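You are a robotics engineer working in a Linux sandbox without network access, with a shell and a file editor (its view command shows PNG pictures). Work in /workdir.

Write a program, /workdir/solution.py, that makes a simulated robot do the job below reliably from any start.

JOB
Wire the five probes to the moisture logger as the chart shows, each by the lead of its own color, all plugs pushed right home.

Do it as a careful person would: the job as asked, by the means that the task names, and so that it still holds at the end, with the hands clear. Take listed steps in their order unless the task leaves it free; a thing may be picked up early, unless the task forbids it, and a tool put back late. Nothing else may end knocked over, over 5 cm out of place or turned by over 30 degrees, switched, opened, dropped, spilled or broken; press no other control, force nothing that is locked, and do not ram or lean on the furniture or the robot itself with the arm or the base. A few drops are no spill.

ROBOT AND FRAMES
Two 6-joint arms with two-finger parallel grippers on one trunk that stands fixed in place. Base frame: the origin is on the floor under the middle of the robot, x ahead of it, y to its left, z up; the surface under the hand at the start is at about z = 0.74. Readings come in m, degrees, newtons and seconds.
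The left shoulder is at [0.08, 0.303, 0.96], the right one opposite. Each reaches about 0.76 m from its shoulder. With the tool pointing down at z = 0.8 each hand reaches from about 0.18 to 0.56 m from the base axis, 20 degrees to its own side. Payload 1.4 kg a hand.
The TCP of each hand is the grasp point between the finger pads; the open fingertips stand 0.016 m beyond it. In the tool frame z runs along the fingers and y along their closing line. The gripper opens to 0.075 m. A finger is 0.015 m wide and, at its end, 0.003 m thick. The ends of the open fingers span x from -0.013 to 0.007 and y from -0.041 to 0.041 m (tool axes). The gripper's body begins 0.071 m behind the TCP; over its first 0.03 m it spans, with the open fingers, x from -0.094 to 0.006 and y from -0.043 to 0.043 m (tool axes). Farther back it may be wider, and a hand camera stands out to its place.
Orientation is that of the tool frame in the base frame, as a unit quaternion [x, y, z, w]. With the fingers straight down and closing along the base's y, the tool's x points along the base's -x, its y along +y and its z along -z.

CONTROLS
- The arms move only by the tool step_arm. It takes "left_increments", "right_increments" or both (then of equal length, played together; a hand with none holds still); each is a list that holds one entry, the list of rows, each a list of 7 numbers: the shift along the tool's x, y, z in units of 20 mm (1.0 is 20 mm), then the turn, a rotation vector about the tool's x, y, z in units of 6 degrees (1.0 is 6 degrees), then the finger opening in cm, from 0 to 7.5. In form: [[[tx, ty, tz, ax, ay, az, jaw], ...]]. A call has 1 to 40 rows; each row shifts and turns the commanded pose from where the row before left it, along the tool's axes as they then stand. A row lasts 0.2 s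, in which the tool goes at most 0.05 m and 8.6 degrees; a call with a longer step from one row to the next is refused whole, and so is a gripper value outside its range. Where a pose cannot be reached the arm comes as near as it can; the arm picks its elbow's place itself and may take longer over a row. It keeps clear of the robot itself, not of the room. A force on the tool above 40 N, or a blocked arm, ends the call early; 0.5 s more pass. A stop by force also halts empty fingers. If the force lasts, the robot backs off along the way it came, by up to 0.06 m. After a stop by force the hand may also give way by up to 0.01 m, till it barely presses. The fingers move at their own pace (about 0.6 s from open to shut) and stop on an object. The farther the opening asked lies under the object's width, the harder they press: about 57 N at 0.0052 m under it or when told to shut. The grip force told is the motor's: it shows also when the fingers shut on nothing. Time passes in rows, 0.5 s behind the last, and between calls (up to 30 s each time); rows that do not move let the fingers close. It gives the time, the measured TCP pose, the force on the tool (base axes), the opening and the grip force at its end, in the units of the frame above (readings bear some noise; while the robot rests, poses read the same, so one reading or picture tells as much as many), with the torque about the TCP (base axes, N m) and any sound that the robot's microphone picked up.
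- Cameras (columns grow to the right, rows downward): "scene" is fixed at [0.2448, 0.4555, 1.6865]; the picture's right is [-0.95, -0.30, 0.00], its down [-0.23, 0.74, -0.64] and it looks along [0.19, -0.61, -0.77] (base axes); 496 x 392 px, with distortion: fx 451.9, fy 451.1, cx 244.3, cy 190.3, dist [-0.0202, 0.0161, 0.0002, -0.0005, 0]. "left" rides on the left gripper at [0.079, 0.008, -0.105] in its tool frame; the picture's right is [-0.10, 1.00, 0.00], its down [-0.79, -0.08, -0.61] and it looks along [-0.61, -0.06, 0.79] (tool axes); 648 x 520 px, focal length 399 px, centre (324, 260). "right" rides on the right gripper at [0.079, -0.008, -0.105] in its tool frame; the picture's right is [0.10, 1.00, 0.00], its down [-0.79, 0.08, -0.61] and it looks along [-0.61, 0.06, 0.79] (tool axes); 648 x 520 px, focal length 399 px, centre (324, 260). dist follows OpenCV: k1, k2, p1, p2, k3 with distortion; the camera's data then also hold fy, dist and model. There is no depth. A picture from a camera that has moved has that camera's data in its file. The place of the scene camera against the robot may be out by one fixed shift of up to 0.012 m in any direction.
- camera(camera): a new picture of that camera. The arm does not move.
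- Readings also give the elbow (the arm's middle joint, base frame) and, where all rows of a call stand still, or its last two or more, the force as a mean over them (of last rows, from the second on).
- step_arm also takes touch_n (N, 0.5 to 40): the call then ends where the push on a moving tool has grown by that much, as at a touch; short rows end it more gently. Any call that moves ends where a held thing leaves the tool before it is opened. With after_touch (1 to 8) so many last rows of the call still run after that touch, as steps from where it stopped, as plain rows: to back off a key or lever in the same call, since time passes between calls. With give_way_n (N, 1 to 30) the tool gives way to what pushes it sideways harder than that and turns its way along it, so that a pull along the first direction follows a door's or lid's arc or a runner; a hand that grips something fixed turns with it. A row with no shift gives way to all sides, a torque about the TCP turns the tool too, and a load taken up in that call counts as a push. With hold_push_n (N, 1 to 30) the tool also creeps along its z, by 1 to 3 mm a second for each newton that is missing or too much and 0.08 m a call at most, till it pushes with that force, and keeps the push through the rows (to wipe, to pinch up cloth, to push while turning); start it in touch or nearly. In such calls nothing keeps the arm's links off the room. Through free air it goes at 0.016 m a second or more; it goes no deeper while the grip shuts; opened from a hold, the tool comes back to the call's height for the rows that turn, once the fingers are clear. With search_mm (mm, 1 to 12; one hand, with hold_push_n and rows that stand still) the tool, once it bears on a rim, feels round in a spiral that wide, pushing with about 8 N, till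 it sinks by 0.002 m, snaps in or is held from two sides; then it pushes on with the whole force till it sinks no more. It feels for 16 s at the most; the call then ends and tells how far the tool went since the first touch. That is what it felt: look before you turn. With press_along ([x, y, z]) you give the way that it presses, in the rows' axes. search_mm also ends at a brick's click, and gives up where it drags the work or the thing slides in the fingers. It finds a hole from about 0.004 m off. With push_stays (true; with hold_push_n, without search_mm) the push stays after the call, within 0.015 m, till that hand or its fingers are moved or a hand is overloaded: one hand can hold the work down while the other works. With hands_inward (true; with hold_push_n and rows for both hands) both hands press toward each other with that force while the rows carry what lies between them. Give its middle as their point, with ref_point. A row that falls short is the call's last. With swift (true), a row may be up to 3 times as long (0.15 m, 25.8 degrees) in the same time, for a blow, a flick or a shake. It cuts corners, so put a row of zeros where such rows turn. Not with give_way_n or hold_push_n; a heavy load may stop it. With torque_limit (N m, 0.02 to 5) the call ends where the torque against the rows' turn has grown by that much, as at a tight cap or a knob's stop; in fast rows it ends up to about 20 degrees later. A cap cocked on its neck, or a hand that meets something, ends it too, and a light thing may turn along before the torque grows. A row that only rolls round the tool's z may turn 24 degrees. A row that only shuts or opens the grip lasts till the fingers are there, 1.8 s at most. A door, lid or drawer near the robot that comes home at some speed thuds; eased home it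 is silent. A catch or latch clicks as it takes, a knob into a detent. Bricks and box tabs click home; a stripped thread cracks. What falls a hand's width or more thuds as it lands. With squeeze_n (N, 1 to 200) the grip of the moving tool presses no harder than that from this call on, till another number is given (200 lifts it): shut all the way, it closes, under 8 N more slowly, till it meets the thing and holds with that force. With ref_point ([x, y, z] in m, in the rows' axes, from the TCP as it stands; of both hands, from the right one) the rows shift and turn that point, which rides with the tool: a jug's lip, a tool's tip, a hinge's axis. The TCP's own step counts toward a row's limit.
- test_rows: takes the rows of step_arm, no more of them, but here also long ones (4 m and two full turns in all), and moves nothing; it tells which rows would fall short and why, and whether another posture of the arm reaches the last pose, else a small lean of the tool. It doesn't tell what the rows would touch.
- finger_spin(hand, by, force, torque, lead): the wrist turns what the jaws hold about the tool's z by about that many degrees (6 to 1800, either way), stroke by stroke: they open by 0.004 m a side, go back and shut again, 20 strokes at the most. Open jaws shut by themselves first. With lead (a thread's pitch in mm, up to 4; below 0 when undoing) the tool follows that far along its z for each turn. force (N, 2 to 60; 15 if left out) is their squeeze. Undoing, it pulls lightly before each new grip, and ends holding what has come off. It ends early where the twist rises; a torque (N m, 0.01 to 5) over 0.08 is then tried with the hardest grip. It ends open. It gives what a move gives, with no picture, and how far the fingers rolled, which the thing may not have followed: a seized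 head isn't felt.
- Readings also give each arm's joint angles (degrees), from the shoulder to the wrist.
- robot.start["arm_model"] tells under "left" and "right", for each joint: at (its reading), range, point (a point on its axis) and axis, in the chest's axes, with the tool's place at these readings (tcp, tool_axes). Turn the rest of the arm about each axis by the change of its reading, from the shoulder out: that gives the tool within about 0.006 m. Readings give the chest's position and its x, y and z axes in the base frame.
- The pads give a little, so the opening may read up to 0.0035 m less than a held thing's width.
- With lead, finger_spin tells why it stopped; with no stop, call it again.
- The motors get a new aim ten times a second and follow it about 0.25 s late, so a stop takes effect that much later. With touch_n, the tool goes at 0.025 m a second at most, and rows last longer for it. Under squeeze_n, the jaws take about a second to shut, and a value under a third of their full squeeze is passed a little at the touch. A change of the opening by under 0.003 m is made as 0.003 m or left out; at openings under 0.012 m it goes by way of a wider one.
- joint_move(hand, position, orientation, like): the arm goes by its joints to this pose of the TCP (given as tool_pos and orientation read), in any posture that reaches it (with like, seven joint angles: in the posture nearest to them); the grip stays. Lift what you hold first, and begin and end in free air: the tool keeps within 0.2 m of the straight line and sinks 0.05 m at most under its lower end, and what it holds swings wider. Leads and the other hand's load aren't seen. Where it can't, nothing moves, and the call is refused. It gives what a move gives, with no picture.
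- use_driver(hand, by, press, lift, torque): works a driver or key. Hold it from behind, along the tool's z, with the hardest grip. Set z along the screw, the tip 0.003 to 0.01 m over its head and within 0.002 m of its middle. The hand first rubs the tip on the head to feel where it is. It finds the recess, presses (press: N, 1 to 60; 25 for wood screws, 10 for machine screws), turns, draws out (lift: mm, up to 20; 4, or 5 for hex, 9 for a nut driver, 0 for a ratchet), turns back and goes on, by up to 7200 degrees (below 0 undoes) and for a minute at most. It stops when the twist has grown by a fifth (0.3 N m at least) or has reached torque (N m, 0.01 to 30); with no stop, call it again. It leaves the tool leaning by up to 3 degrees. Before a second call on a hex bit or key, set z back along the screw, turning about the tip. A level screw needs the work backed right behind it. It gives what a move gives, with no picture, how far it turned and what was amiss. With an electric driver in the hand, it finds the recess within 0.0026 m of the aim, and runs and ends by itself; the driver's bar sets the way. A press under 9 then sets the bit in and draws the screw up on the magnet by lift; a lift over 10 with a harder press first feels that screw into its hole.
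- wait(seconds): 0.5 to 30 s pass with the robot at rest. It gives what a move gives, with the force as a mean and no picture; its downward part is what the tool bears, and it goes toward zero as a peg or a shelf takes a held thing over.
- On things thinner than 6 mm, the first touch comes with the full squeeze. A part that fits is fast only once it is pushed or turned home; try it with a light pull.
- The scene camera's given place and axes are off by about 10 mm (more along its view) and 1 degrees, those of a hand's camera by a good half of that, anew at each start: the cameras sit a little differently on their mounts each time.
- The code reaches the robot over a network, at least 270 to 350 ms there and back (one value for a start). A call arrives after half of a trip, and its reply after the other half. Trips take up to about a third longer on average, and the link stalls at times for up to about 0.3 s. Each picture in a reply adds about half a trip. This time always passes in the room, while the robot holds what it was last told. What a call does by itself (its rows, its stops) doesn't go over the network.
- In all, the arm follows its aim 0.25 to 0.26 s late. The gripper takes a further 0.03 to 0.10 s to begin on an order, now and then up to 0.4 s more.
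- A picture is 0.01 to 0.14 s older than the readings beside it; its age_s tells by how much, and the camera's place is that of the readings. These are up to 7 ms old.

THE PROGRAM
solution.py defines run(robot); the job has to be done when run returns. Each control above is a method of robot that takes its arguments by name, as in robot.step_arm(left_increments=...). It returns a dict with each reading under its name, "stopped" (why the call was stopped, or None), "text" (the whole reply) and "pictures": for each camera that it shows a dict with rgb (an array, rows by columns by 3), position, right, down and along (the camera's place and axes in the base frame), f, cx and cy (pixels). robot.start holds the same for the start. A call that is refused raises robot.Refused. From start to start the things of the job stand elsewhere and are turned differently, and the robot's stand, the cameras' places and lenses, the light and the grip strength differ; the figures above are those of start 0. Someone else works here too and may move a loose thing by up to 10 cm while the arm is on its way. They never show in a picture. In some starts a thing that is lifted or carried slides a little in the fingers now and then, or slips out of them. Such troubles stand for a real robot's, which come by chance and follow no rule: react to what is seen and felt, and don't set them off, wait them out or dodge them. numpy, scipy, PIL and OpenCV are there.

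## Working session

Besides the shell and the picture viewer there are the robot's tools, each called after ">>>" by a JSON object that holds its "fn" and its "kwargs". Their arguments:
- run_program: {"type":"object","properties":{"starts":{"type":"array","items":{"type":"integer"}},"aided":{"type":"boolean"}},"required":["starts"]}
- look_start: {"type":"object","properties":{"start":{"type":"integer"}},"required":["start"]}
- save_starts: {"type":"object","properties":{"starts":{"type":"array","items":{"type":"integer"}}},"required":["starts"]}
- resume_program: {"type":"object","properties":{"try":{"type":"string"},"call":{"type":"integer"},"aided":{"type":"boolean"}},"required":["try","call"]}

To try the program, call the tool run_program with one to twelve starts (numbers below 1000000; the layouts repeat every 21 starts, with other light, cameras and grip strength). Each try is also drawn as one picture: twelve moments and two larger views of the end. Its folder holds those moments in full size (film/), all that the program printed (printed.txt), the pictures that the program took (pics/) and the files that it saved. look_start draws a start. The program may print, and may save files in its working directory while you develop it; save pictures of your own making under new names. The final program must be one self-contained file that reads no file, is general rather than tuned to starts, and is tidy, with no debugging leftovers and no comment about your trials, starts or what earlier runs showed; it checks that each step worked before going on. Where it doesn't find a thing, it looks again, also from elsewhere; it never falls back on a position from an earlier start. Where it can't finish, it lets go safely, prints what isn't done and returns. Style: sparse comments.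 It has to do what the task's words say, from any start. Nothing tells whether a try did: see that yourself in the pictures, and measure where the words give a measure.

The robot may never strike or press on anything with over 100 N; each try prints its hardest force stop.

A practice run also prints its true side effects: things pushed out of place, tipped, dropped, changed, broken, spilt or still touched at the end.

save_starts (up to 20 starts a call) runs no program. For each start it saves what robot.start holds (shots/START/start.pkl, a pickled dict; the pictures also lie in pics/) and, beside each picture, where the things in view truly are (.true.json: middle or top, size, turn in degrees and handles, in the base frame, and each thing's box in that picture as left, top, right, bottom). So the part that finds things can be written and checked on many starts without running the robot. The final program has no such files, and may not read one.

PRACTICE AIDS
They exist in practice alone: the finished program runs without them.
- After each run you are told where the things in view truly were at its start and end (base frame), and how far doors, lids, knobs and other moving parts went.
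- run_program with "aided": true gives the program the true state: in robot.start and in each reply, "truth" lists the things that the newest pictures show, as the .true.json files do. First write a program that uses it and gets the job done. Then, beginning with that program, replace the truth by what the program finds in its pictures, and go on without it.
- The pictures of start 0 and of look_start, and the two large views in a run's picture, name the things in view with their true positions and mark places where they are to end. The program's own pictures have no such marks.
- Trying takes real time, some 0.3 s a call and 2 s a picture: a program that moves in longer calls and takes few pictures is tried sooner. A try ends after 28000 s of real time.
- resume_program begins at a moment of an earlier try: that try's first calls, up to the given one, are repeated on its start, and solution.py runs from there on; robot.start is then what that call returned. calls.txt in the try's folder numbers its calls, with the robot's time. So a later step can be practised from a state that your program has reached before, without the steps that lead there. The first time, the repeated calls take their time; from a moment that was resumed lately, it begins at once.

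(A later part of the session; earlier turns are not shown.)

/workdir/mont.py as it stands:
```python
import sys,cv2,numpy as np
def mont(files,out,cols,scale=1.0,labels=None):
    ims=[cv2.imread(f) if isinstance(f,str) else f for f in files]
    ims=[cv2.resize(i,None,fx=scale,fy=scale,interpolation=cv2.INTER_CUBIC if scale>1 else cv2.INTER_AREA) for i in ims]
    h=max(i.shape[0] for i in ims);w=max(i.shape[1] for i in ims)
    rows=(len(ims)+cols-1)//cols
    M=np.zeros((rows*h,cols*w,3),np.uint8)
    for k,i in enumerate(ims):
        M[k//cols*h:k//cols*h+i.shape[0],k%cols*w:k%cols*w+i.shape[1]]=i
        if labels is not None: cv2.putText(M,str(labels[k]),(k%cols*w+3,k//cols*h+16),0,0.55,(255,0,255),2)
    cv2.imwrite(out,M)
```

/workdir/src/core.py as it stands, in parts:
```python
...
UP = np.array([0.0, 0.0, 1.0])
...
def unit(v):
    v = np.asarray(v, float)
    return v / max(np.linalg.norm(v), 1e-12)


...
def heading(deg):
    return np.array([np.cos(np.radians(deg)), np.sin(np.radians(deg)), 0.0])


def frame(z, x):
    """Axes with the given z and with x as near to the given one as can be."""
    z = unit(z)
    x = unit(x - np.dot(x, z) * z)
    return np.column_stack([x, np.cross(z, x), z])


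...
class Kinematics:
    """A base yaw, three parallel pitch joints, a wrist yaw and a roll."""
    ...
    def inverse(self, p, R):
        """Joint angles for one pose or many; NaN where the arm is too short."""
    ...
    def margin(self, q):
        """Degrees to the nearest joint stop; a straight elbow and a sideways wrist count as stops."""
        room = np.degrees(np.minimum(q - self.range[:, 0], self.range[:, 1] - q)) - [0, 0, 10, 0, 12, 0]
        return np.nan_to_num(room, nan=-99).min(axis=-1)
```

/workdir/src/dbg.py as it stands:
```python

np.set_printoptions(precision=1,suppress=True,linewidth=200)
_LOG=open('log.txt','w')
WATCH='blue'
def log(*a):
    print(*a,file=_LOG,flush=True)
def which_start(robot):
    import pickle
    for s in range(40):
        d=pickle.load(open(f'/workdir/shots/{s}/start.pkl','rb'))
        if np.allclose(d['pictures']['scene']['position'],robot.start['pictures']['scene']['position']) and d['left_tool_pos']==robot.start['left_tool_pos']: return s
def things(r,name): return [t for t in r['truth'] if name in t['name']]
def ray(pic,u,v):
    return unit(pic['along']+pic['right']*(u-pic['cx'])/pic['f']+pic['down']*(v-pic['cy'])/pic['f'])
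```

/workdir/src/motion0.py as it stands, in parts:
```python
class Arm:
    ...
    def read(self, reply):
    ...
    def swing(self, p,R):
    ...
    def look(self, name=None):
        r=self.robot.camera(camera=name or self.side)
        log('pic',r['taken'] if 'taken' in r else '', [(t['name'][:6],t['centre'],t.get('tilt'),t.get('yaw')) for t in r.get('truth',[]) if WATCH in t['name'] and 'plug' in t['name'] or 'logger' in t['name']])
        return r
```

View /workdir/v/a.png

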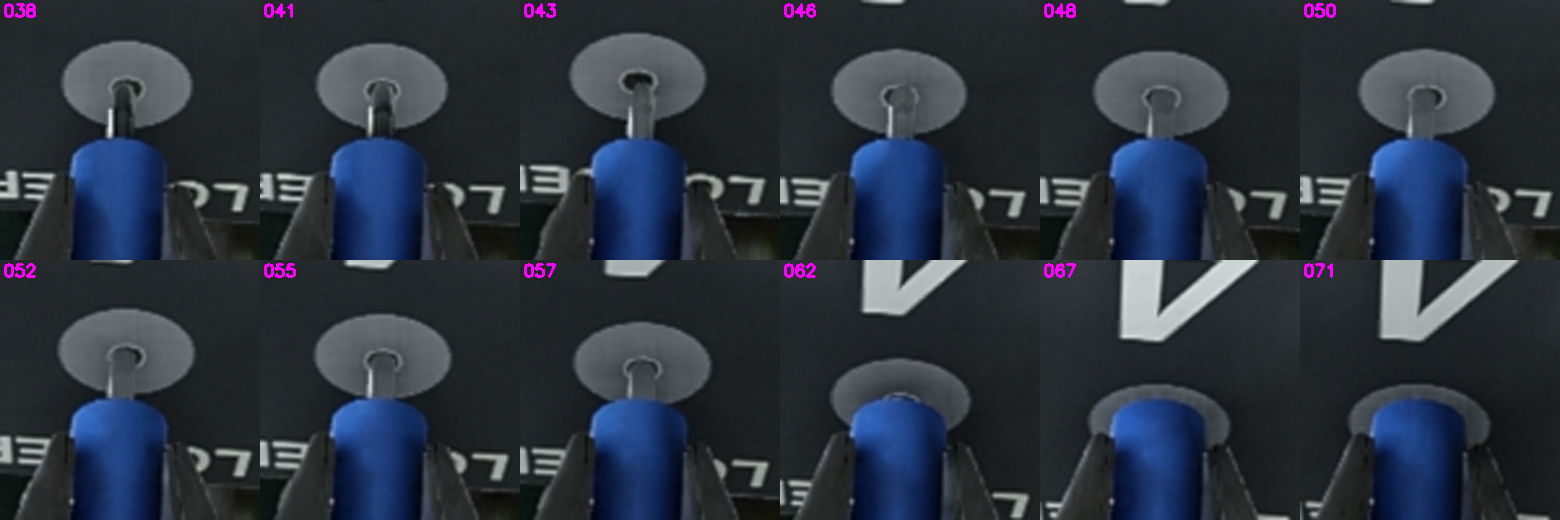

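```bash
cd /workdir && cat > e8.py <<'EOF'
def lean(h,deg):
    a=np.radians(deg); return frame(-UP*np.cos(a)-h*np.sin(a),h)
def run(robot):
    import pickle
    rec=[]; C=None
    arms={s:Arm(robot,s) for s in('left','right')}
    def shot(A,tag):
        nonlocal C
        r=A.look()
        for t in things(r,'logger'): C=np.array(t['centre'])
        rec.append(dict(side=A.side,tag=tag,p=A.p,R=A.R,q=A.q,aim=A.aim,pic=r['pictures'][A.side],truth=r['truth'],opening=A.opening))
    for A in arms.values():
        sg=1 if A.side=='left' else -1
        base=A.kin.point[0]*[1,1,0]
        for b,r,z,l in [(42,.40,1.10,42),(42,.53,1.10,55),(0,.53,1.10,55),(0,.40,1.10,42),(-40,.42,1.10,42),(-32,.55,1.10,55)]:
            h=heading(b*sg); A.swing(base+h*r+UP*z,lean(-h,l)); shot(A,'survey')
        h=heading(40*sg); A.swing(base+h*.25+UP*1.05,lean(-h,10))
    A=arms['left' if C[1]>0 else 'right']; C=C*[1,1,0]+[0,0,0.785]
    for hd,l,dist,dy in [(180,30,.28,0),(90,10,.24,0),(100,25,.2,-.06),(180,0,.18,-.04),(200,35,.2,0.05),(270,5,.24,0),(260,25,.2,.06),(170,15,.16,.07)]:
        R=lean(heading(hd),l); view=unit(np.array([-0.079+0.03,0,0.105+0.016]))
        cam=C+[0,dy,0]-R@view*dist; p=cam-R@np.array([0.079,0,-0.105]); p[2]=max(p[2],0.85)
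        if A.kin.margin(A.kin.inverse(p,R))<2: log('skip',hd); continue
        A.jaw=7.5 if dy==0 else 0 if dy<0 else 3
        A.swing(p,R); shot(A,'cal')
    pickle.dump(rec,open('rec.pkl','wb'))
EOF
cat src/core.py src/view.py src/dbg.py src/motion0.py e8.py > solution.py; python3 - <<'EOF'
exec(open('src/core.py').read())
import pickle
def lean(h,deg):
    a=np.radians(deg); return frame(-UP*np.cos(a)-h*np.sin(a),h)
k=Kinematics(pickle.load(open('shots/0/start.pkl','rb')),'left')
base=k.point[0]*[1,1,0]
for b,r,z,l in [(42,.40,1.10,42),(42,.53,1.10,55),(0,.53,1.10,55),(0,.40,1.10,42),(-40,.42,1.10,42),(-32,.55,1.10,55),(40,.25,1.05,10)]:
    h=heading(b);q=k.inverse(base+h*r+UP*z,lean(-h,l)); print(np.degrees(q).round(),k.margin(q))
print(np.degrees(k.range))
for s in range(21):
    d=pickle.load(open(f'shots/{s}/start.pkl','rb')); print(s,d['left_tool_pos'],d['right_tool_pos'],d['chest position'],d['chest axes'][0])
EOF
```

```text
[-42.   3.  81.  54.  90.   0.] 34.22990560758282
[-42.  21.  67.  37.  90.   0.] 51.2173210109745
[ 0. 21. 67. 37. 90.  0.] 51.21732101097455
[ 0.  3. 81. 54. 90.  0.] 34.22990560758282
[40.  8. 76. 54. 90.  0.] 33.76505884637213
[32. 27. 59. 39. 90.  0.] 47.13948110281618
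[-40.  -2.  90.  82.  90.   0.] 5.5476866034546255
[[-148.  173.]
 [ -88.  118.]
 [   2.  175.]
 [ -88.   88.]
 [   2.  178.]
 [-118.  118.]]
0 [0.3149, 0.3458, 0.9716] [0.3216, -0.4275, 0.9716] [0.0001, -0.0, 0.9601] [1.0, 0.0, 0.0]
1 [0.2728, 0.0032, 0.9735] [0.3261, -0.3882, 0.971] [-0.0001, -0.0, 0.9598] [1.0, 0.0, 0.0]
2 [0.317, 0.3473, 0.9707] [0.2693, -0.2888, 1.012] [0.0, 0.0001, 0.9601] [1.0, 0.0, 0.0]
3 [0.3146, 0.3557, 0.9692] [0.288, -0.3735, 0.9705] [-0.0002, -0.0, 0.9598] [1.0, 0.0, 0.0]
4 [0.3144, 0.3551, 0.9689] [0.2459, -0.3055, 0.9705] [0.0002, -0.0001, 0.9601] [1.0, 0.0, 0.0]
5 [0.3118, 0.3648, 0.9696] [0.3263, -0.4145, 0.9712] [-0.0001, 0.0, 0.96] [1.0, 0.0, 0.0]
6 [0.3113, 0.365, 0.9702] [0.2572, -0.2971, 0.9702] [0.0002, 0.0, 0.96] [1.0, 0.0, 0.0]
7 [0.2692, -0.0216, 0.9739] [0.277, -0.3772, 0.9708] [-0.0, -0.0, 0.9599] [1.0, 0.0, 0.0]
8 [0.3146, 0.3547, 0.9709] [0.2903, -0.368, 1.0197] [0.0001, -0.0001, 0.9599] [1.0, 0.0, 0.0]
9 [0.3141, 0.3538, 0.9718] [0.2692, -0.2903, 1.0039] [0.0001, 0.0001, 0.96] [1.0, 0.0, 0.0]
10 [0.3161, 0.3463, 0.9701] [0.279, -0.4266, 0.9702] [-0.0002, 0.0001, 0.9601] [1.0, 0.0, 0.0]
11 [0.3142, 0.3559, 0.9683] [0.2696, -0.3294, 0.9706] [0.0001, 0.0003, 0.9598] [1.0, 0.0, 0.0]
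12 [0.3103, 0.3638, 0.9677] [0.27, -0.2879, 0.9704] [-0.0001, 0.0, 0.9599] [1.0, 0.0, 0.0]
13 [0.3142, 0.3563, 0.968] [0.2315, -0.3156, 0.9697] [-0.0001, -0.0, 0.96] [1.0, 0.0, 0.0]
14 [0.3114, 0.365, 0.9694] [0.2793, -0.3188, 0.9704] [0.0, -0.0001, 0.9601] [1.0, 0.0, 0.0]
15 [0.1662, 0.5432, 1.0174] [0.2708, 0.0094, 0.9726] [0.0001, 0.0001, 0.9599] [1.0, 0.0, 0.0]
16 [0.3139, 0.355, 0.9684] [0.3234, -0.3728, 1.0157] [0.0001, 0.0001, 0.9599] [1.0, 0.0, 0.0]
17 [0.2676, 0.3488, 0.9705] [0.2705, 0.0083, 0.973] [-0.0001, -0.0, 0.9599] [1.0, 0.0, 0.0]
18 [0.3144, 0.3551, 0.9678] [0.2637, -0.294, 0.995] [0.0001, -0.0001, 0.9599] [1.0, 0.0, 0.0]
19 [0.3143, 0.3537, 0.9693] [0.2907, -0.3815, 1.0251] [-0.0001, -0.0001, 0.9598] [1.0, 0.0, 0.0]
20 [0.2711, -0.0321, 0.9745] [0.247, -0.3043, 0.97] [0.0001, -0.0002, 0.9599] [1.0, 0.0, 0.0]
```

```bash
cd /workdir && python3 - <<'EOF'
s=open('e8.py').read()
s=s.replace("""    for A in arms.values():
        sg=""","""    def home(A):
        h=heading(60 if A.side=='left' else -60); A.swing(A.kin.point[0]*[1,1,0]+h*.30+UP*1.05,lean(-h,25))
    for A in arms.values(): home(A)
    for A in arms.values():
        sg=""").replace("""        h=heading(40*sg); A.swing(base+h*.25+UP*1.05,lean(-h,10))
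""","        home(A)\n")
open('e8.py','w').write(s)
EOF
cat src/core.py src/view.py src/dbg.py src/motion0.py e8.py > solution.py
```

```text
(no output)
```

>>> {"fn": "run_program", "kwargs": {"starts": [22,23,24,26,28,30,33,34,36,38], "aided": true}}

```text
start 22: the program crashed; ended at 63 s after 28 calls; force stops 0; side effects: none; picture: runs/011_start22/film.png
truly, at the start (base frame, m): blue probe lead middle [0.373, -0.512, 0.743]; blue probe plug middle [0.366, -0.385, 0.746], turned -1.0 degrees; blue probe plug middle [0.413, -0.391, 0.746], turned 23.0 degrees; green probe lead middle [0.648, -0.265, 0.743]; green probe plug middle [0.593, -0.154, 0.746], turned -165.0 degrees; green probe plug middle [0.637, -0.135, 0.746], turned -162.0 degrees; yellow probe lead middle [0.382, 0.097, 0.743]; yellow probe plug middle [0.35, 0.221, 0.746], turned 36.0 degrees; yellow probe plug middle [0.398, 0.224, 0.746], turned 15.0 degrees; white probe lead middle [0.568, 0.168, 0.743]; white probe plug middle [0.472, 0.243, 0.746], turned 166.0 degrees; white probe plug middle [0.52, 0.24, 0.746], turned 161.0 degrees; red probe lead middle [0.616, -0.634, 0.743]; red probe plug middle [0.549, -0.526, 0.746], turned 59.0 degrees; red probe plug middle [0.594, -0.509, 0.746], turned -170.0 degrees; air probe stand middle [0.467, -0.498, 0.775], turned -86.0 degrees
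truly, at the end (base frame, m): blue probe lead middle [0.373, -0.512, 0.743]; blue probe plug middle [0.366, -0.385, 0.746], turned -1.0 degrees; blue probe plug middle [0.413, -0.391, 0.746], turned 23.0 degrees; green probe lead middle [0.648, -0.265, 0.743]; green probe plug middle [0.593, -0.154, 0.746], turned -165.0 degrees; green probe plug middle [0.637, -0.135, 0.746], turned -162.0 degrees; yellow probe lead middle [0.382, 0.097, 0.743]; yellow probe plug middle [0.35, 0.221, 0.746], turned 36.0 degrees; yellow probe plug middle [0.398, 0.224, 0.746], turned 15.0 degrees; white probe lead middle [0.568, 0.168, 0.743]; white probe plug middle [0.472, 0.243, 0.746], turned 166.0 degrees; white probe plug middle [0.52, 0.24, 0.746], turned 161.0 degrees; red probe lead middle [0.616, -0.634, 0.743]; red probe plug middle [0.549, -0.526, 0.746], turned 59.0 degrees; red probe plug middle [0.594, -0.509, 0.746], turned -170.0 degrees; air probe stand middle [0.467, -0.498, 0.775], turned -86.0 degrees
Traceback (most recent call last):
  File "solution.py", line 298, in run
    A=arms['left' if C[1]>0 else 'right']; C=C*[1,1,0]+[0,0,0.785]
                     ~^^^
TypeError: 'NoneType' object is not subscriptable

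start 23: the program crashed; ended at 64 s after 28 calls; force stops 0; side effects: none; picture: runs/011_start23/film.png
truly, at the start (base frame, m): blue probe lead middle [0.455, -0.617, 0.743]; blue probe plug middle [0.362, -0.528, 0.746], turned 42.0 degrees; blue probe plug middle [0.402, -0.5, 0.746], turned 47.0 degrees; green probe lead middle [0.632, -0.365, 0.743]; green probe plug middle [0.606, -0.252, 0.746], turned -170.0 degrees; green probe plug middle [0.652, -0.239, 0.746], turned -168.0 degrees; yellow probe lead middle [0.325, -0.08, 0.743]; yellow probe plug middle [0.367, 0.041, 0.746], turned -29.0 degrees; yellow probe plug middle [0.409, 0.017, 0.746], turned -29.0 degrees; white probe lead middle [0.585, -0.104, 0.743]; white probe plug middle [0.595, 0.024, 0.746], turned 152.0 degrees; white probe plug middle [0.641, 0.009, 0.746], turned 155.0 degrees; red probe lead middle [0.601, -0.585, 0.743]; red probe plug middle [0.581, -0.459, 0.746], turned 31.0 degrees; red probe plug middle [0.629, -0.461, 0.746], turned 173.0 degrees; moisture logger middle [0.386, -0.266, 0.762], turned -91.0 degrees
truly, at the end (base frame, m): blue probe lead middle [0.455, -0.617, 0.743]; blue probe plug middle [0.362, -0.528, 0.746], turned 42.0 degrees; blue probe plug middle [0.402, -0.5, 0.746], turned 47.0 degrees; green probe lead middle [0.632, -0.365, 0.743]; green probe plug middle [0.606, -0.252, 0.746], turned -170.0 degrees; green probe plug middle [0.652, -0.239, 0.746], turned -168.0 degrees; yellow probe lead middle [0.325, -0.08, 0.743]; yellow probe plug middle [0.367, 0.041, 0.746], turned -29.0 degrees; yellow probe plug middle [0.409, 0.017, 0.746], turned -29.0 degrees; white probe lead middle [0.585, -0.104, 0.743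]; white probe plug middle [0.595, 0.024, 0.746], turned 152.0 degrees; white probe plug middle [0.641, 0.009, 0.746], turned 155.0 degrees; red probe lead middle [0.601, -0.585, 0.743]; red probe plug middle [0.581, -0.459, 0.746], turned 31.0 degrees; red probe plug middle [0.629, -0.461, 0.746], turned 173.0 degrees; long walnut block middle [0.352, 0.595, 0.749], turned -91.0 degrees
Traceback (most recent call last):
  File "solution.py", line 298, in run
    A=arms['left' if C[1]>0 else 'right']; C=C*[1,1,0]+[0,0,0.785]
                     ~^^^
TypeError: 'NoneType' object is not subscriptable

start 24: the program crashed; ended at 61 s after 28 calls; force stops 0; side effects: none; picture: runs/011_start24/film.png
truly, at the start (base frame, m): blue probe lead middle [0.292, -0.562, 0.737]; blue probe plug middle [0.341, -0.443, 0.746], turned -35.0 degrees; blue probe plug middle [0.38, -0.471, 0.746], turned -35.0 degrees; green probe lead middle [0.662, -0.324, 0.743]; green probe plug middle [0.585, -0.222, 0.746], turned -171.0 degrees; green probe plug middle [0.628, -0.2, 0.746], turned -162.0 degrees; yellow probe lead middle [0.415, 0.11, 0.743]; yellow probe plug middle [0.435, 0.215, 0.746], turned 148.0 degrees; yellow probe plug middle [0.483, 0.219, 0.746], turned 9.0 degrees; white probe lead middle [0.697, -0.001, 0.743]; white probe plug middle [0.625, 0.1, 0.746], turned -156.0 degrees; white probe plug middle [0.666, 0.126, 0.746], turned -154.0 degrees; red probe lead middle [0.618, -0.549, 0.743]; red probe plug middle [0.645, -0.425, 0.746], turned 14.0 degrees; red probe plug middle [0.689, -0.444, 0.746], turned 146.0 degrees; door slab core middle [0.504, -0.372, 0.775], turned -95.0 degrees
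truly, at the end (base frame, m): blue probe lead middle [0.292, -0.562, 0.737]; blue probe plug middle [0.341, -0.443, 0.746], turned -35.0 degrees; blue probe plug middle [0.38, -0.471, 0.746], turned -35.0 degrees; green probe lead middle [0.662, -0.324, 0.743]; green probe plug middle [0.585, -0.222, 0.746], turned -171.0 degrees; green probe plug middle [0.628, -0.2, 0.746], turned -162.0 degrees; yellow probe lead middle [0.415, 0.11, 0.743]; yellow probe plug middle [0.435, 0.215, 0.746], turned 148.0 degrees; white probe lead middle [0.697, -0.001, 0.743]; white probe plug middle [0.625, 0.1, 0.746], turned -156.0 degrees; white probe plug middle [0.666, 0.126, 0.746], turned -154.0 degrees; red probe lead middle [0.618, -0.549, 0.743]; red probe plug middle [0.645, -0.425, 0.746], turned 14.0 degrees; red probe plug middle [0.689, -0.444, 0.746], turned 146.0 degrees; long walnut block middle [0.352, 0.645, 0.749], turned -91.0 degrees; long walnut block middle [0.424, 0.645, 0.749], turned -89.0 degrees
Traceback (most recent call last):
  File "solution.py", line 298, in run
    A=arms['left' if C[1]>0 else 'right']; C=C*[1,1,0]+[0,0,0.785]
                     ~^^^
TypeError: 'NoneType' object is not subscriptable

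start 26: the program ran to its end; ended at 98 s after 44 calls; force stops 0; side effects: none; picture: runs/011_start26/film.png
truly, at the start (base frame, m): blue probe lead middle [0.448, -0.598, 0.743]; blue probe plug middle [0.386, -0.487, 0.746], turned 25.0 degrees; blue probe plug middle [0.431, -0.472, 0.746], turned 49.0 degrees; green probe lead middle [0.641, -0.21, 0.743]; green probe plug middle [0.653, -0.081, 0.746], turned 154.0 degrees; green probe plug middle [0.698, -0.099, 0.746], turned 152.0 degrees; yellow probe lead middle [0.436, 0.0, 0.743]; yellow probe plug middle [0.385, 0.117, 0.746], turned 45.0 degrees; yellow probe plug middle [0.431, 0.127, 0.746], turned 24.0 degrees; white probe lead middle [0.684, -0.037, 0.743]; white probe plug middle [0.722, 0.085, 0.746], turned 125.0 degrees; white probe plug middle [0.765, 0.062, 0.746], turned 138.0 degrees; red probe lead middle [0.66, -0.611, 0.743]; red probe plug middle [0.636, -0.486, 0.746], turned 39.0 degrees; red probe plug middle [0.684, -0.486, 0.746], turned 170.0 degrees; moisture logger middle [0.433, -0.227, 0.762], turned -92.0 degrees
truly, at the end (base frame, m): blue probe lead middle [0.448, -0.598, 0.743]; blue probe plug middle [0.386, -0.487, 0.746], turned 25.0 degrees; green probe lead middle [0.641, -0.21, 0.743]; green probe plug middle [0.653, -0.081, 0.746], turned 154.0 degrees; green probe plug middle [0.698, -0.099, 0.746], turned 152.0 degrees; yellow probe lead middle [0.436, 0.0, 0.743]; yellow probe plug middle [0.385, 0.117, 0.746], turned 45.0 degrees; yellow probe plug middle [0.431, 0.127, 0.746], turned 24.0 degrees; white probe lead middle [0.684, -0.037, 0.743]; white probe plug middle [0.722, 0.085, 0.746], turned 125.0 degrees;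 white probe plug middle [0.765, 0.062, 0.746], turned 138.0 degrees; red probe lead middle [0.66, -0.611, 0.743]; red probe plug middle [0.636, -0.486, 0.746], turned 39.0 degrees; red probe plug middle [0.684, -0.486, 0.746], turned 170.0 degrees; moisture logger middle [0.433, -0.227, 0.762], turned -92.0 degrees; middle slab core middle [0.555, -0.244, 0.775], turned -82.0 degrees

start 28: the program crashed; ended at 67 s after 28 calls; force stops 0; side effects: none; picture: runs/011_start28/film.png
truly, at the start (base frame, m): blue probe lead middle [0.314, -0.591, 0.742]; blue probe plug middle [0.335, -0.465, 0.746], turned -21.0 degrees; blue probe plug middle [0.38, -0.482, 0.746], turned -21.0 degrees; green probe lead middle [0.679, -0.357, 0.743]; green probe plug middle [0.65, -0.232, 0.746], turned 165.0 degrees; green probe plug middle [0.698, -0.23, 0.746], turned 174.0 degrees; yellow probe lead middle [0.312, -0.033, 0.742]; yellow probe plug middle [0.321, 0.095, 0.746], turned -15.0 degrees; yellow probe plug middle [0.367, 0.082, 0.746], turned -15.0 degrees; white probe lead middle [0.572, 0.126, 0.743]; white probe plug middle [0.488, 0.19, 0.746], turned 137.0 degrees; white probe plug middle [0.529, 0.164, 0.747], turned -156.0 degrees; red probe lead middle [0.595, -0.511, 0.743]; red probe plug middle [0.641, -0.392, 0.746], turned -6.0 degrees; red probe plug middle [0.682, -0.418, 0.746], turned 137.0 degrees; moisture logger middle [0.38, -0.231, 0.762], turned -88.0 degrees
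truly, at the end (base frame, m): blue probe lead middle [0.314, -0.591, 0.742]; green probe lead middle [0.679, -0.357, 0.743]; green probe plug middle [0.65, -0.232, 0.746], turned 165.0 degrees; green probe plug middle [0.698, -0.23, 0.746], turned 174.0 degrees; yellow probe lead middle [0.312, -0.033, 0.742]; yellow probe plug middle [0.321, 0.095, 0.746], turned -15.0 degrees; yellow probe plug middle [0.367, 0.082, 0.746], turned -15.0 degrees; white probe lead middle [0.572, 0.126, 0.743]; white probe plug middle [0.488, 0.19, 0.746], turned 137.0 degrees; white probe plug middle [0.529, 0.164, 0.747], turned -156.0 degrees; red probe lead middle [0.595, -0.511, 0.743]; red probe plug middle [0.641, -0.392, 0.746], turned -6.0 degrees; red probe plug middle [0.682, -0.418, 0.746], turned 137.0 degrees; air probe stand middle [0.48, -0.546, 0.775], turned -101.0 degrees; door slab core middle [0.506, -0.373, 0.775], turned -98.0 degrees
Traceback (most recent call last):
  File "solution.py", line 298, in run
    A=arms['left' if C[1]>0 else 'right']; C=C*[1,1,0]+[0,0,0.785]
                     ~^^^
TypeError: 'NoneType' object is not subscriptable

start 30: the program crashed; ended at 64 s after 28 calls; force stops 0; side effects: none; picture: runs/011_start30/film.png
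truly, at the start (base frame, m): blue probe lead middle [0.323, -0.563, 0.743]; blue probe plug middle [0.339, -0.436, 0.746], turned -13.0 degrees; blue probe plug middle [0.385, -0.451, 0.746], turned 1.0 degrees; green probe lead middle [0.634, -0.32, 0.743]; green probe plug middle [0.603, -0.196, 0.746], turned 166.0 degrees; green probe plug middle [0.651, -0.193, 0.746], turned 175.0 degrees; yellow probe lead middle [0.362, -0.051, 0.743]; yellow probe plug middle [0.322, 0.047, 0.746], turned 124.0 degrees; yellow probe plug middle [0.369, 0.057, 0.746], turned 19.0 degrees; white probe lead middle [0.718, -0.052, 0.743]; white probe plug middle [0.715, 0.075, 0.746], turned 151.0 degrees; white probe plug middle [0.762, 0.068, 0.746], turned 160.0 degrees; red probe lead middle [0.599, -0.558, 0.743]; red probe plug middle [0.582, -0.431, 0.746], turned 34.0 degrees; red probe plug middle [0.63, -0.434, 0.746], turned 166.0 degrees; moisture logger middle [0.378, -0.23, 0.762], turned -88.0 degrees
truly, at the end (base frame, m): blue probe lead middle [0.323, -0.563, 0.743]; blue probe plug middle [0.339, -0.436, 0.746], turned -13.0 degrees; blue probe plug middle [0.385, -0.451, 0.746], turned 1.0 degrees; green probe lead middle [0.634, -0.32, 0.743]; green probe plug middle [0.603, -0.196, 0.746], turned 166.0 degrees; green probe plug middle [0.651, -0.193, 0.746], turned 175.0 degrees; yellow probe lead middle [0.362, -0.051, 0.743]; yellow probe plug middle [0.322, 0.047, 0.746], turned 124.0 degrees; yellow probe plug middle [0.369, 0.057, 0.746], turned 19.0 degrees; white probe lead middle [0.718, -0.052, 0.743]; white probe plug middle [0.715, 0.075, 0.746], turned 151.0 degrees; white probe plug middle [0.762, 0.068, 0.746], turned 160.0 degrees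; red probe lead middle [0.599, -0.558, 0.743]; red probe plug middle [0.582, -0.431, 0.746], turned 34.0 degrees; red probe plug middle [0.63, -0.434, 0.746], turned 166.0 degrees; air probe stand middle [0.503, -0.503, 0.775], turned -92.0 degrees
Traceback (most recent call last):
  File "solution.py", line 298, in run
    A=arms['left' if C[1]>0 else 'right']; C=C*[1,1,0]+[0,0,0.785]
                     ~^^^
TypeError: 'NoneType' object is not subscriptable

start 33: the program ran to its end; ended at 97 s after 44 calls; force stops 0; side effects: none; picture: runs/011_start33/film.png
truly, at the start (base frame, m): blue probe lead middle [0.492, -0.546, 0.743]; blue probe plug middle [0.424, -0.442, 0.746], turned 32.0 degrees; blue probe plug middle [0.466, -0.419, 0.746], turned 39.0 degrees; green probe lead middle [0.667, -0.313, 0.743]; green probe plug middle [0.665, -0.198, 0.746], turned 139.0 degrees; green probe plug middle [0.709, -0.219, 0.746], turned 143.0 degrees; yellow probe lead middle [0.474, 0.094, 0.743]; yellow probe plug middle [0.418, 0.196, 0.746], turned 176.0 degrees; yellow probe plug middle [0.457, 0.224, 0.746], turned 42.0 degrees; white probe lead middle [0.621, 0.127, 0.743]; white probe plug middle [0.619, 0.258, 0.746], turned 140.0 degrees; white probe plug middle [0.66, 0.232, 0.746], turned 135.0 degrees; red probe lead middle [0.642, -0.518, 0.743]; red probe plug middle [0.662, -0.39, 0.746], turned 146.0 degrees; red probe plug middle [0.706, -0.41, 0.746], turned 150.0 degrees; moisture logger middle [0.437, -0.208, 0.762], turned -89.0 degrees
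truly, at the end (base frame, m): blue probe lead middle [0.492, -0.546, 0.743]; blue probe plug middle [0.424, -0.442, 0.746], turned 32.0 degrees; blue probe plug middle [0.466, -0.419, 0.746], turned 39.0 degrees; green probe lead middle [0.667, -0.313, 0.743]; green probe plug middle [0.665, -0.198, 0.746], turned 139.0 degrees; green probe plug middle [0.709, -0.219, 0.746], turned 143.0 degrees; yellow probe lead middle [0.474, 0.094, 0.743]; yellow probe plug middle [0.418, 0.196, 0.746], turned 176.0 degrees; yellow probe plug middle [0.457, 0.224, 0.746], turned 42.0 degrees; white probe lead middle [0.621, 0.127, 0.743]; red probe lead middle [0.642, -0.518, 0.743]; red probe plug middle [0.662, -0.39, 0.746], turned 146.0 degrees; red probe plug middle [0.706, -0.41, 0.746], turned 150.0 degrees; moisture logger middle [0.437, -0.208, 0.762], turned -89.0 degrees; window slab core middle [0.563, -0.063, 0.775], turned -77.0 degrees; middle slab core middle [0.563, -0.23, 0.775], turned -81.0 degrees

start 34: the program crashed; ended at 62 s after 28 calls; force stops 0; side effects: none; picture: runs/011_start34/film.png
truly, at the start (base frame, m): blue probe lead middle [0.315, -0.573, 0.743]; blue probe plug middle [0.321, -0.445, 0.746], turned -11.0 degrees; blue probe plug middle [0.368, -0.457, 0.746], turned -7.0 degrees; green probe lead middle [0.62, -0.258, 0.743]; green probe plug middle [0.596, -0.132, 0.746], turned 164.0 degrees; green probe plug middle [0.644, -0.132, 0.746], turned 171.0 degrees; yellow probe lead middle [0.458, 0.079, 0.743]; yellow probe plug middle [0.43, 0.182, 0.746], turned 173.0 degrees; yellow probe plug middle [0.47, 0.208, 0.746], turned 38.0 degrees; white probe lead middle [0.64, 0.067, 0.743]; white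 probe plug middle [0.647, 0.195, 0.746], turned 146.0 degrees; white probe plug middle [0.694, 0.183, 0.746], turned 156.0 degrees; red probe lead middle [0.536, -0.595, 0.743]; red probe plug middle [0.564, -0.471, 0.746], turned 15.0 degrees; red probe plug middle [0.608, -0.49, 0.746], turned 146.0 degrees; moisture logger middle [0.375, -0.22, 0.762], turned -90.0 degrees
truly, at the end (base frame, m): blue probe lead middle [0.315, -0.573, 0.743]; blue probe plug middle [0.321, -0.445, 0.746], turned -11.0 degrees; blue probe plug middle [0.368, -0.457, 0.746], turned -7.0 degrees; green probe lead middle [0.62, -0.258, 0.743]; green probe plug middle [0.644, -0.132, 0.746], turned 171.0 degrees; yellow probe lead middle [0.458, 0.079, 0.743]; yellow probe plug middle [0.43, 0.182, 0.746], turned 173.0 degrees; yellow probe plug middle [0.47, 0.208, 0.746], turned 38.0 degrees; white probe lead middle [0.64, 0.067, 0.743]; white probe plug middle [0.647, 0.195, 0.746], turned 146.0 degrees; white probe plug middle [0.694, 0.183, 0.746], turned 156.0 degrees; red probe lead middle [0.536, -0.595, 0.743]; red probe plug middle [0.564, -0.471, 0.746], turned 15.0 degrees; red probe plug middle [0.608, -0.49, 0.746], turned 146.0 degrees; long walnut block middle [0.352, 0.645, 0.749], turned -91.0 degrees; long walnut block middle [0.424, 0.645, 0.749], turned -89.0 degrees
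Traceback (most recent call last):
  File "solution.py", line 298, in run
    A=arms['left' if C[1]>0 else 'right']; C=C*[1,1,0]+[0,0,0.785]
                     ~^^^
TypeError: 'NoneType' object is not subscriptable

start 36: the program crashed; ended at 65 s after 28 calls; force stops 0; side effects: none; picture: runs/011_start36/film.png
truly, at the start (base frame, m): blue probe lead middle [0.289, -0.043, 0.736]; blue probe plug middle [0.328, 0.078, 0.746], turned -30.0 degrees; blue probe plug middle [0.369, 0.054, 0.746], turned -31.0 degrees; green probe lead middle [0.636, 0.259, 0.743]; green probe plug middle [0.598, 0.381, 0.746], turned 169.0 degrees; green probe plug middle [0.646, 0.386, 0.746], turned 178.0 degrees; yellow probe lead middle [0.322, 0.586, 0.743]; yellow probe plug middle [0.328, 0.713, 0.746], turned -2.0 degrees; yellow probe plug middle [0.374, 0.702, 0.746], turned -3.0 degrees; white probe lead middle [0.651, 0.529, 0.743]; white probe plug middle [0.588, 0.641, 0.746], turned 178.0 degrees; white probe plug middle [0.634, 0.656, 0.746], turned -172.0 degrees; red probe lead middle [0.637, -0.037, 0.743]; red probe plug middle [0.601, 0.085, 0.746], turned 44.0 degrees; red probe plug middle [0.649, 0.09, 0.746], turned 175.0 degrees; door slab core middle [0.504, 0.145, 0.775], turned -91.0 degrees
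truly, at the end (base frame, m): blue probe lead middle [0.289, -0.043, 0.736]; blue probe plug middle [0.328, 0.078, 0.746], turned -30.0 degrees; blue probe plug middle [0.369, 0.054, 0.746], turned -31.0 degrees; green probe lead middle [0.636, 0.259, 0.743]; green probe plug middle [0.598, 0.381, 0.746], turned 169.0 degrees; green probe plug middle [0.646, 0.386, 0.746], turned 178.0 degrees; yellow probe lead middle [0.322, 0.586, 0.743]; yellow probe plug middle [0.328, 0.713, 0.746], turned -2.0 degrees; yellow probe plug middle [0.374, 0.702, 0.746], turned -3.0 degrees; white probe lead middle [0.651, 0.529, 0.743]; white probe plug middle [0.588, 0.641, 0.746], turned 178.0 degrees; white probe plug middle [0.634, 0.656, 0.746], turned -172.0 degrees; red probe lead middle [0.637, -0.037, 0.743]; red probe plug middle [0.601, 0.085, 0.746], turned 44.0 degrees; red probe plug middle [0.649, 0.09, 0.746], turned 175.0 degrees; oak test block middle [0.499, 0.608, 0.775], turned -83.0 degrees
Traceback (most recent call last):
  File "solution.py", line 298, in run
    A=arms['left' if C[1]>0 else 'right']; C=C*[1,1,0]+[0,0,0.785]
                     ~^^^
TypeError: 'NoneType' object is not subscriptable

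start 38: the program ran to its end; ended at 98 s after 44 calls; force stops 0; side effects: none; picture: runs/011_start38/film.png
truly, at the start (base frame, m): blue probe lead middle [0.382, -0.005, 0.743]; blue probe plug middle [0.33, 0.112, 0.746], turned 20.0 degrees; blue probe plug middle [0.377, 0.123, 0.746], turned 44.0 degrees; green probe lead middle [0.602, 0.272, 0.743]; green probe plug middle [0.61, 0.4, 0.746], turned 148.0 degrees; green probe plug middle [0.656, 0.388, 0.746], turned 157.0 degrees; yellow probe lead middle [0.328, 0.528, 0.743]; yellow probe plug middle [0.328, 0.656, 0.746], turned 18.0 degrees; yellow probe plug middle [0.375, 0.647, 0.746], turned 1.0 degrees; white probe lead middle [0.556, 0.631, 0.743]; white probe plug middle [0.523, 0.758, 0.746], turned 164.0 degrees; white probe plug middle [0.57, 0.749, 0.746], turned 161.0 degrees; red probe lead middle [0.59, -0.087, 0.743]; red probe plug middle [0.595, 0.041, 0.746], turned 26.0 degrees; red probe plug middle [0.642, 0.03, 0.746], turned 157.0 degrees; moisture logger middle [0.379, 0.293, 0.762], turned -87.0 degrees
truly, at the end (base frame, m): blue probe lead middle [0.382, -0.005, 0.743]; blue probe plug middle [0.33, 0.112, 0.746], turned 20.0 degrees; green probe lead middle [0.602, 0.272, 0.743]; green probe plug middle [0.61, 0.4, 0.746], turned 148.0 degrees; green probe plug middle [0.656, 0.388, 0.746], turned 157.0 degrees; yellow probe lead middle [0.328, 0.528, 0.743]; yellow probe plug middle [0.328, 0.656, 0.746], turned 18.0 degrees; yellow probe plug middle [0.375, 0.647, 0.746], turned 1.0 degrees; white probe lead middle [0.556, 0.631, 0.743]; white probe plug middle [0.523, 0.758, 0.746], turned 164.0 degrees; white probe plug middle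 [0.57, 0.749, 0.746], turned 161.0 degrees; red probe lead middle [0.59, -0.087, 0.743]; red probe plug middle [0.595, 0.041, 0.746], turned 26.0 degrees; red probe plug middle [0.642, 0.03, 0.746], turned 157.0 degrees; moisture logger middle [0.379, 0.293, 0.762], turned -87.0 degrees; window slab core middle [0.494, 0.417, 0.775], turned -87.0 degrees
```

```bash
cd /workdir && python3 - <<'EOF'
from mont import *
import glob
f=sorted(glob.glob('runs/011_start24/pics/*_left.png'))[1:]+sorted(glob.glob('runs/011_start24/pics/*_right.png'))[1:]
mont([cv2.imread(x)[::-1,::-1][100:].copy() for x in f],'v/a.png',3,0.75,[x[-13:-4] for x in f])
EOF
cat runs/011_start24/pics/004_left.json | head -c 900
```

```text
cat: runs/011_start24/pics/004_left.json: No such file or directory
```

View /workdir/v/a.png

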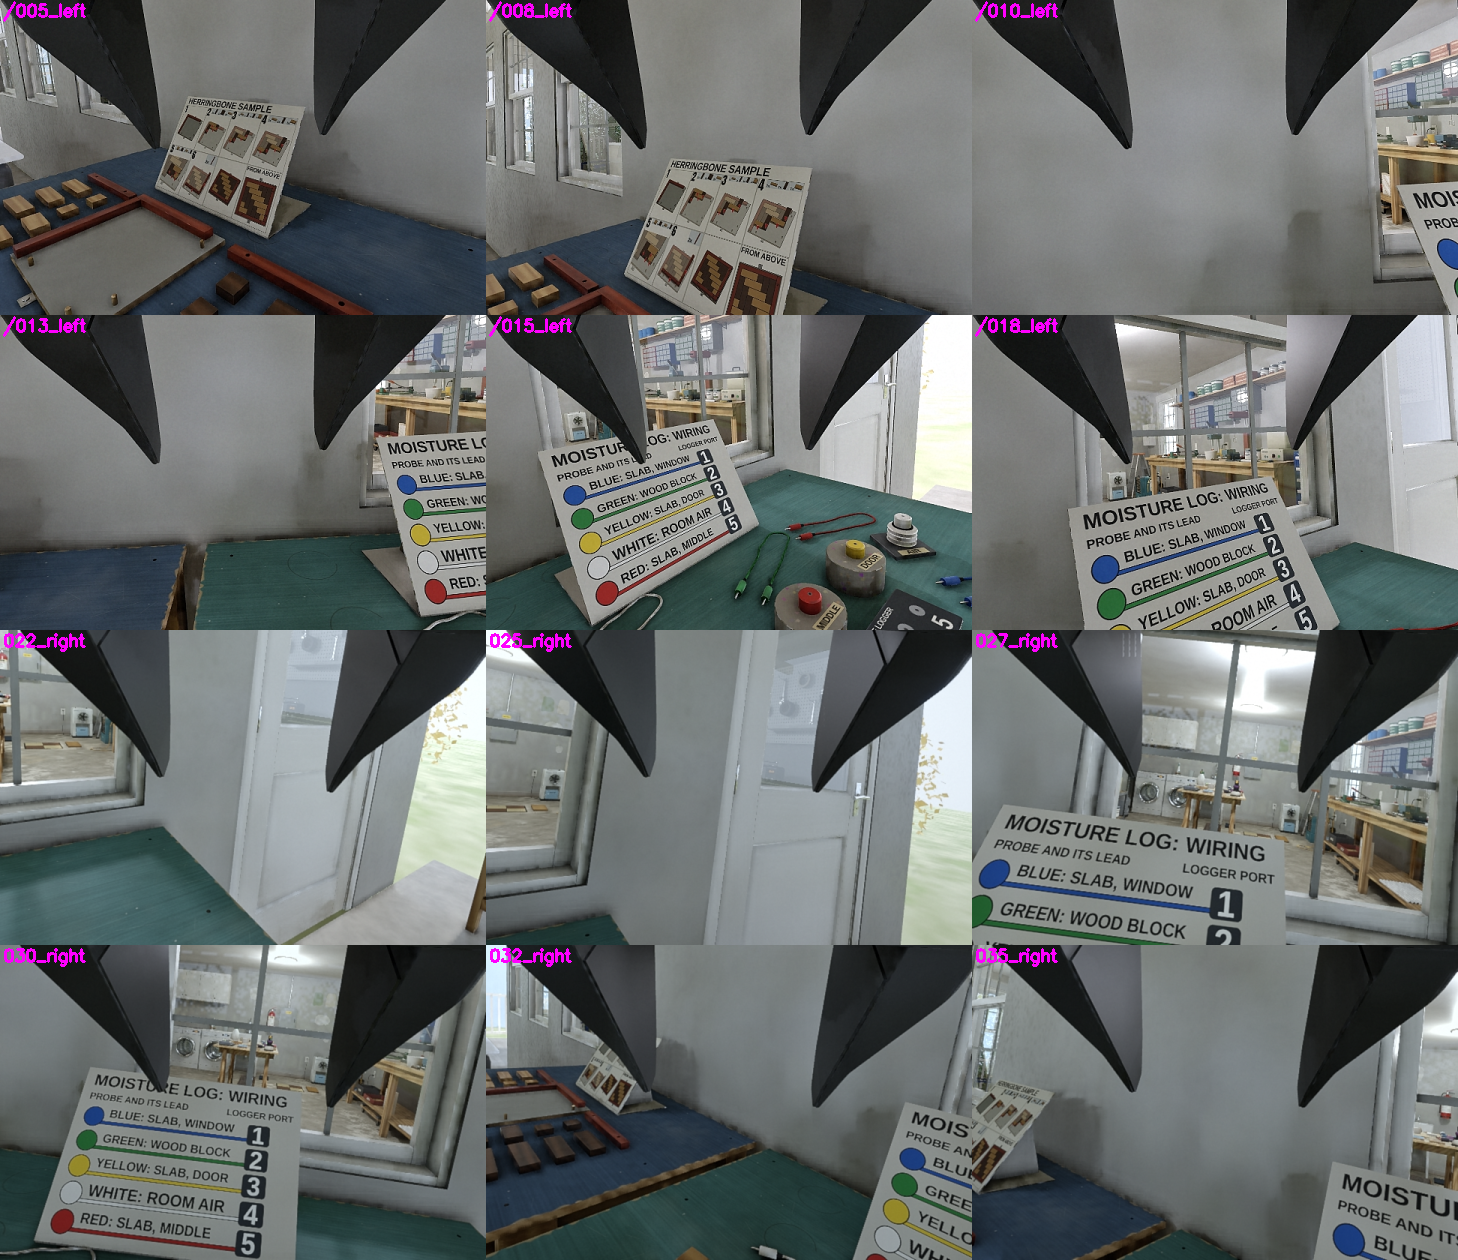

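```bash
cd /workdir && python3 - <<'EOF'
exec(open('src/core.py').read())
import pickle
def lean(h,deg):
    a=np.radians(deg); return frame(-UP*np.cos(a)-h*np.sin(a),h)
k=Kinematics(pickle.load(open('shots/0/start.pkl','rb')),'left')
base=k.point[0]*[1,1,0]
for r in (.2,.24,.3,.36,.42):
  print(r,[[int(k.margin(k.inverse(base+heading(0)*r+UP*z,lean(heading(180),l)))) for z in (.9,.95,1.0,1.05)] for l in (-10,0,10)])
s=open('e8.py').read()
s=s.replace("[(42,.40,1.10,42),(42,.53,1.10,55),(0,.53,1.10,55),(0,.40,1.10,42),(-40,.42,1.10,42),(-32,.55,1.10,55)]","[(50,.30,1.0,3),(35,.42,1.0,10),(0,.40,1.0,10),(0,.23,1.0,0),(-40,.29,1.0,3),(-32,.42,1.0,10)]")
s=s.replace("rec=[]; C=None","rec=[]; C=np.array([*{22:(.38,-.22),23:(.386,-.266),24:(.378,-.22),26:(.433,-.227),28:(.38,-.231),30:(.378,-.23),33:(.437,-.208),36:(.38,.29),38:(.379,.293)}[which_start(robot)],0])")
s=s.replace("[(180,30,.28,0),(90,10,.24,0),(100,25,.2,-.06),(180,0,.18,-.04),(200,35,.2,0.05),(270,5,.24,0),(260,25,.2,.06),(170,15,.16,.07)]","[(180,5,.30,0),(95,0,.26,0),(100,20,.2,-.06),(180,0,.18,-.04),(200,25,.22,0.05),(265,0,.26,0),(260,20,.2,.06),(170,10,.17,.07)]")
open('e8.py','w').write(s)
EOF
cat src/core.py src/view.py src/dbg.py src/motion0.py e8.py > solution.py
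```

```text
0.2 [[23, 11, 0, -10], [31, 19, 7, -3], [31, 26, 15, 4]]
0.24 [[21, 10, 0, -12], [30, 19, 8, -3], [39, 28, 16, 5]]
0.3 [[16, 6, -5, -18], [28, 17, 5, -6], [39, 28, 16, 4]]
0.36 [[8, -2, -17, -99], [22, 11, 0, -17], [35, 24, 13, 0]]
0.42 [[-11, -99, -99, -99], [12, 0, -99, -99], [29, 17, 4, -99]]
```

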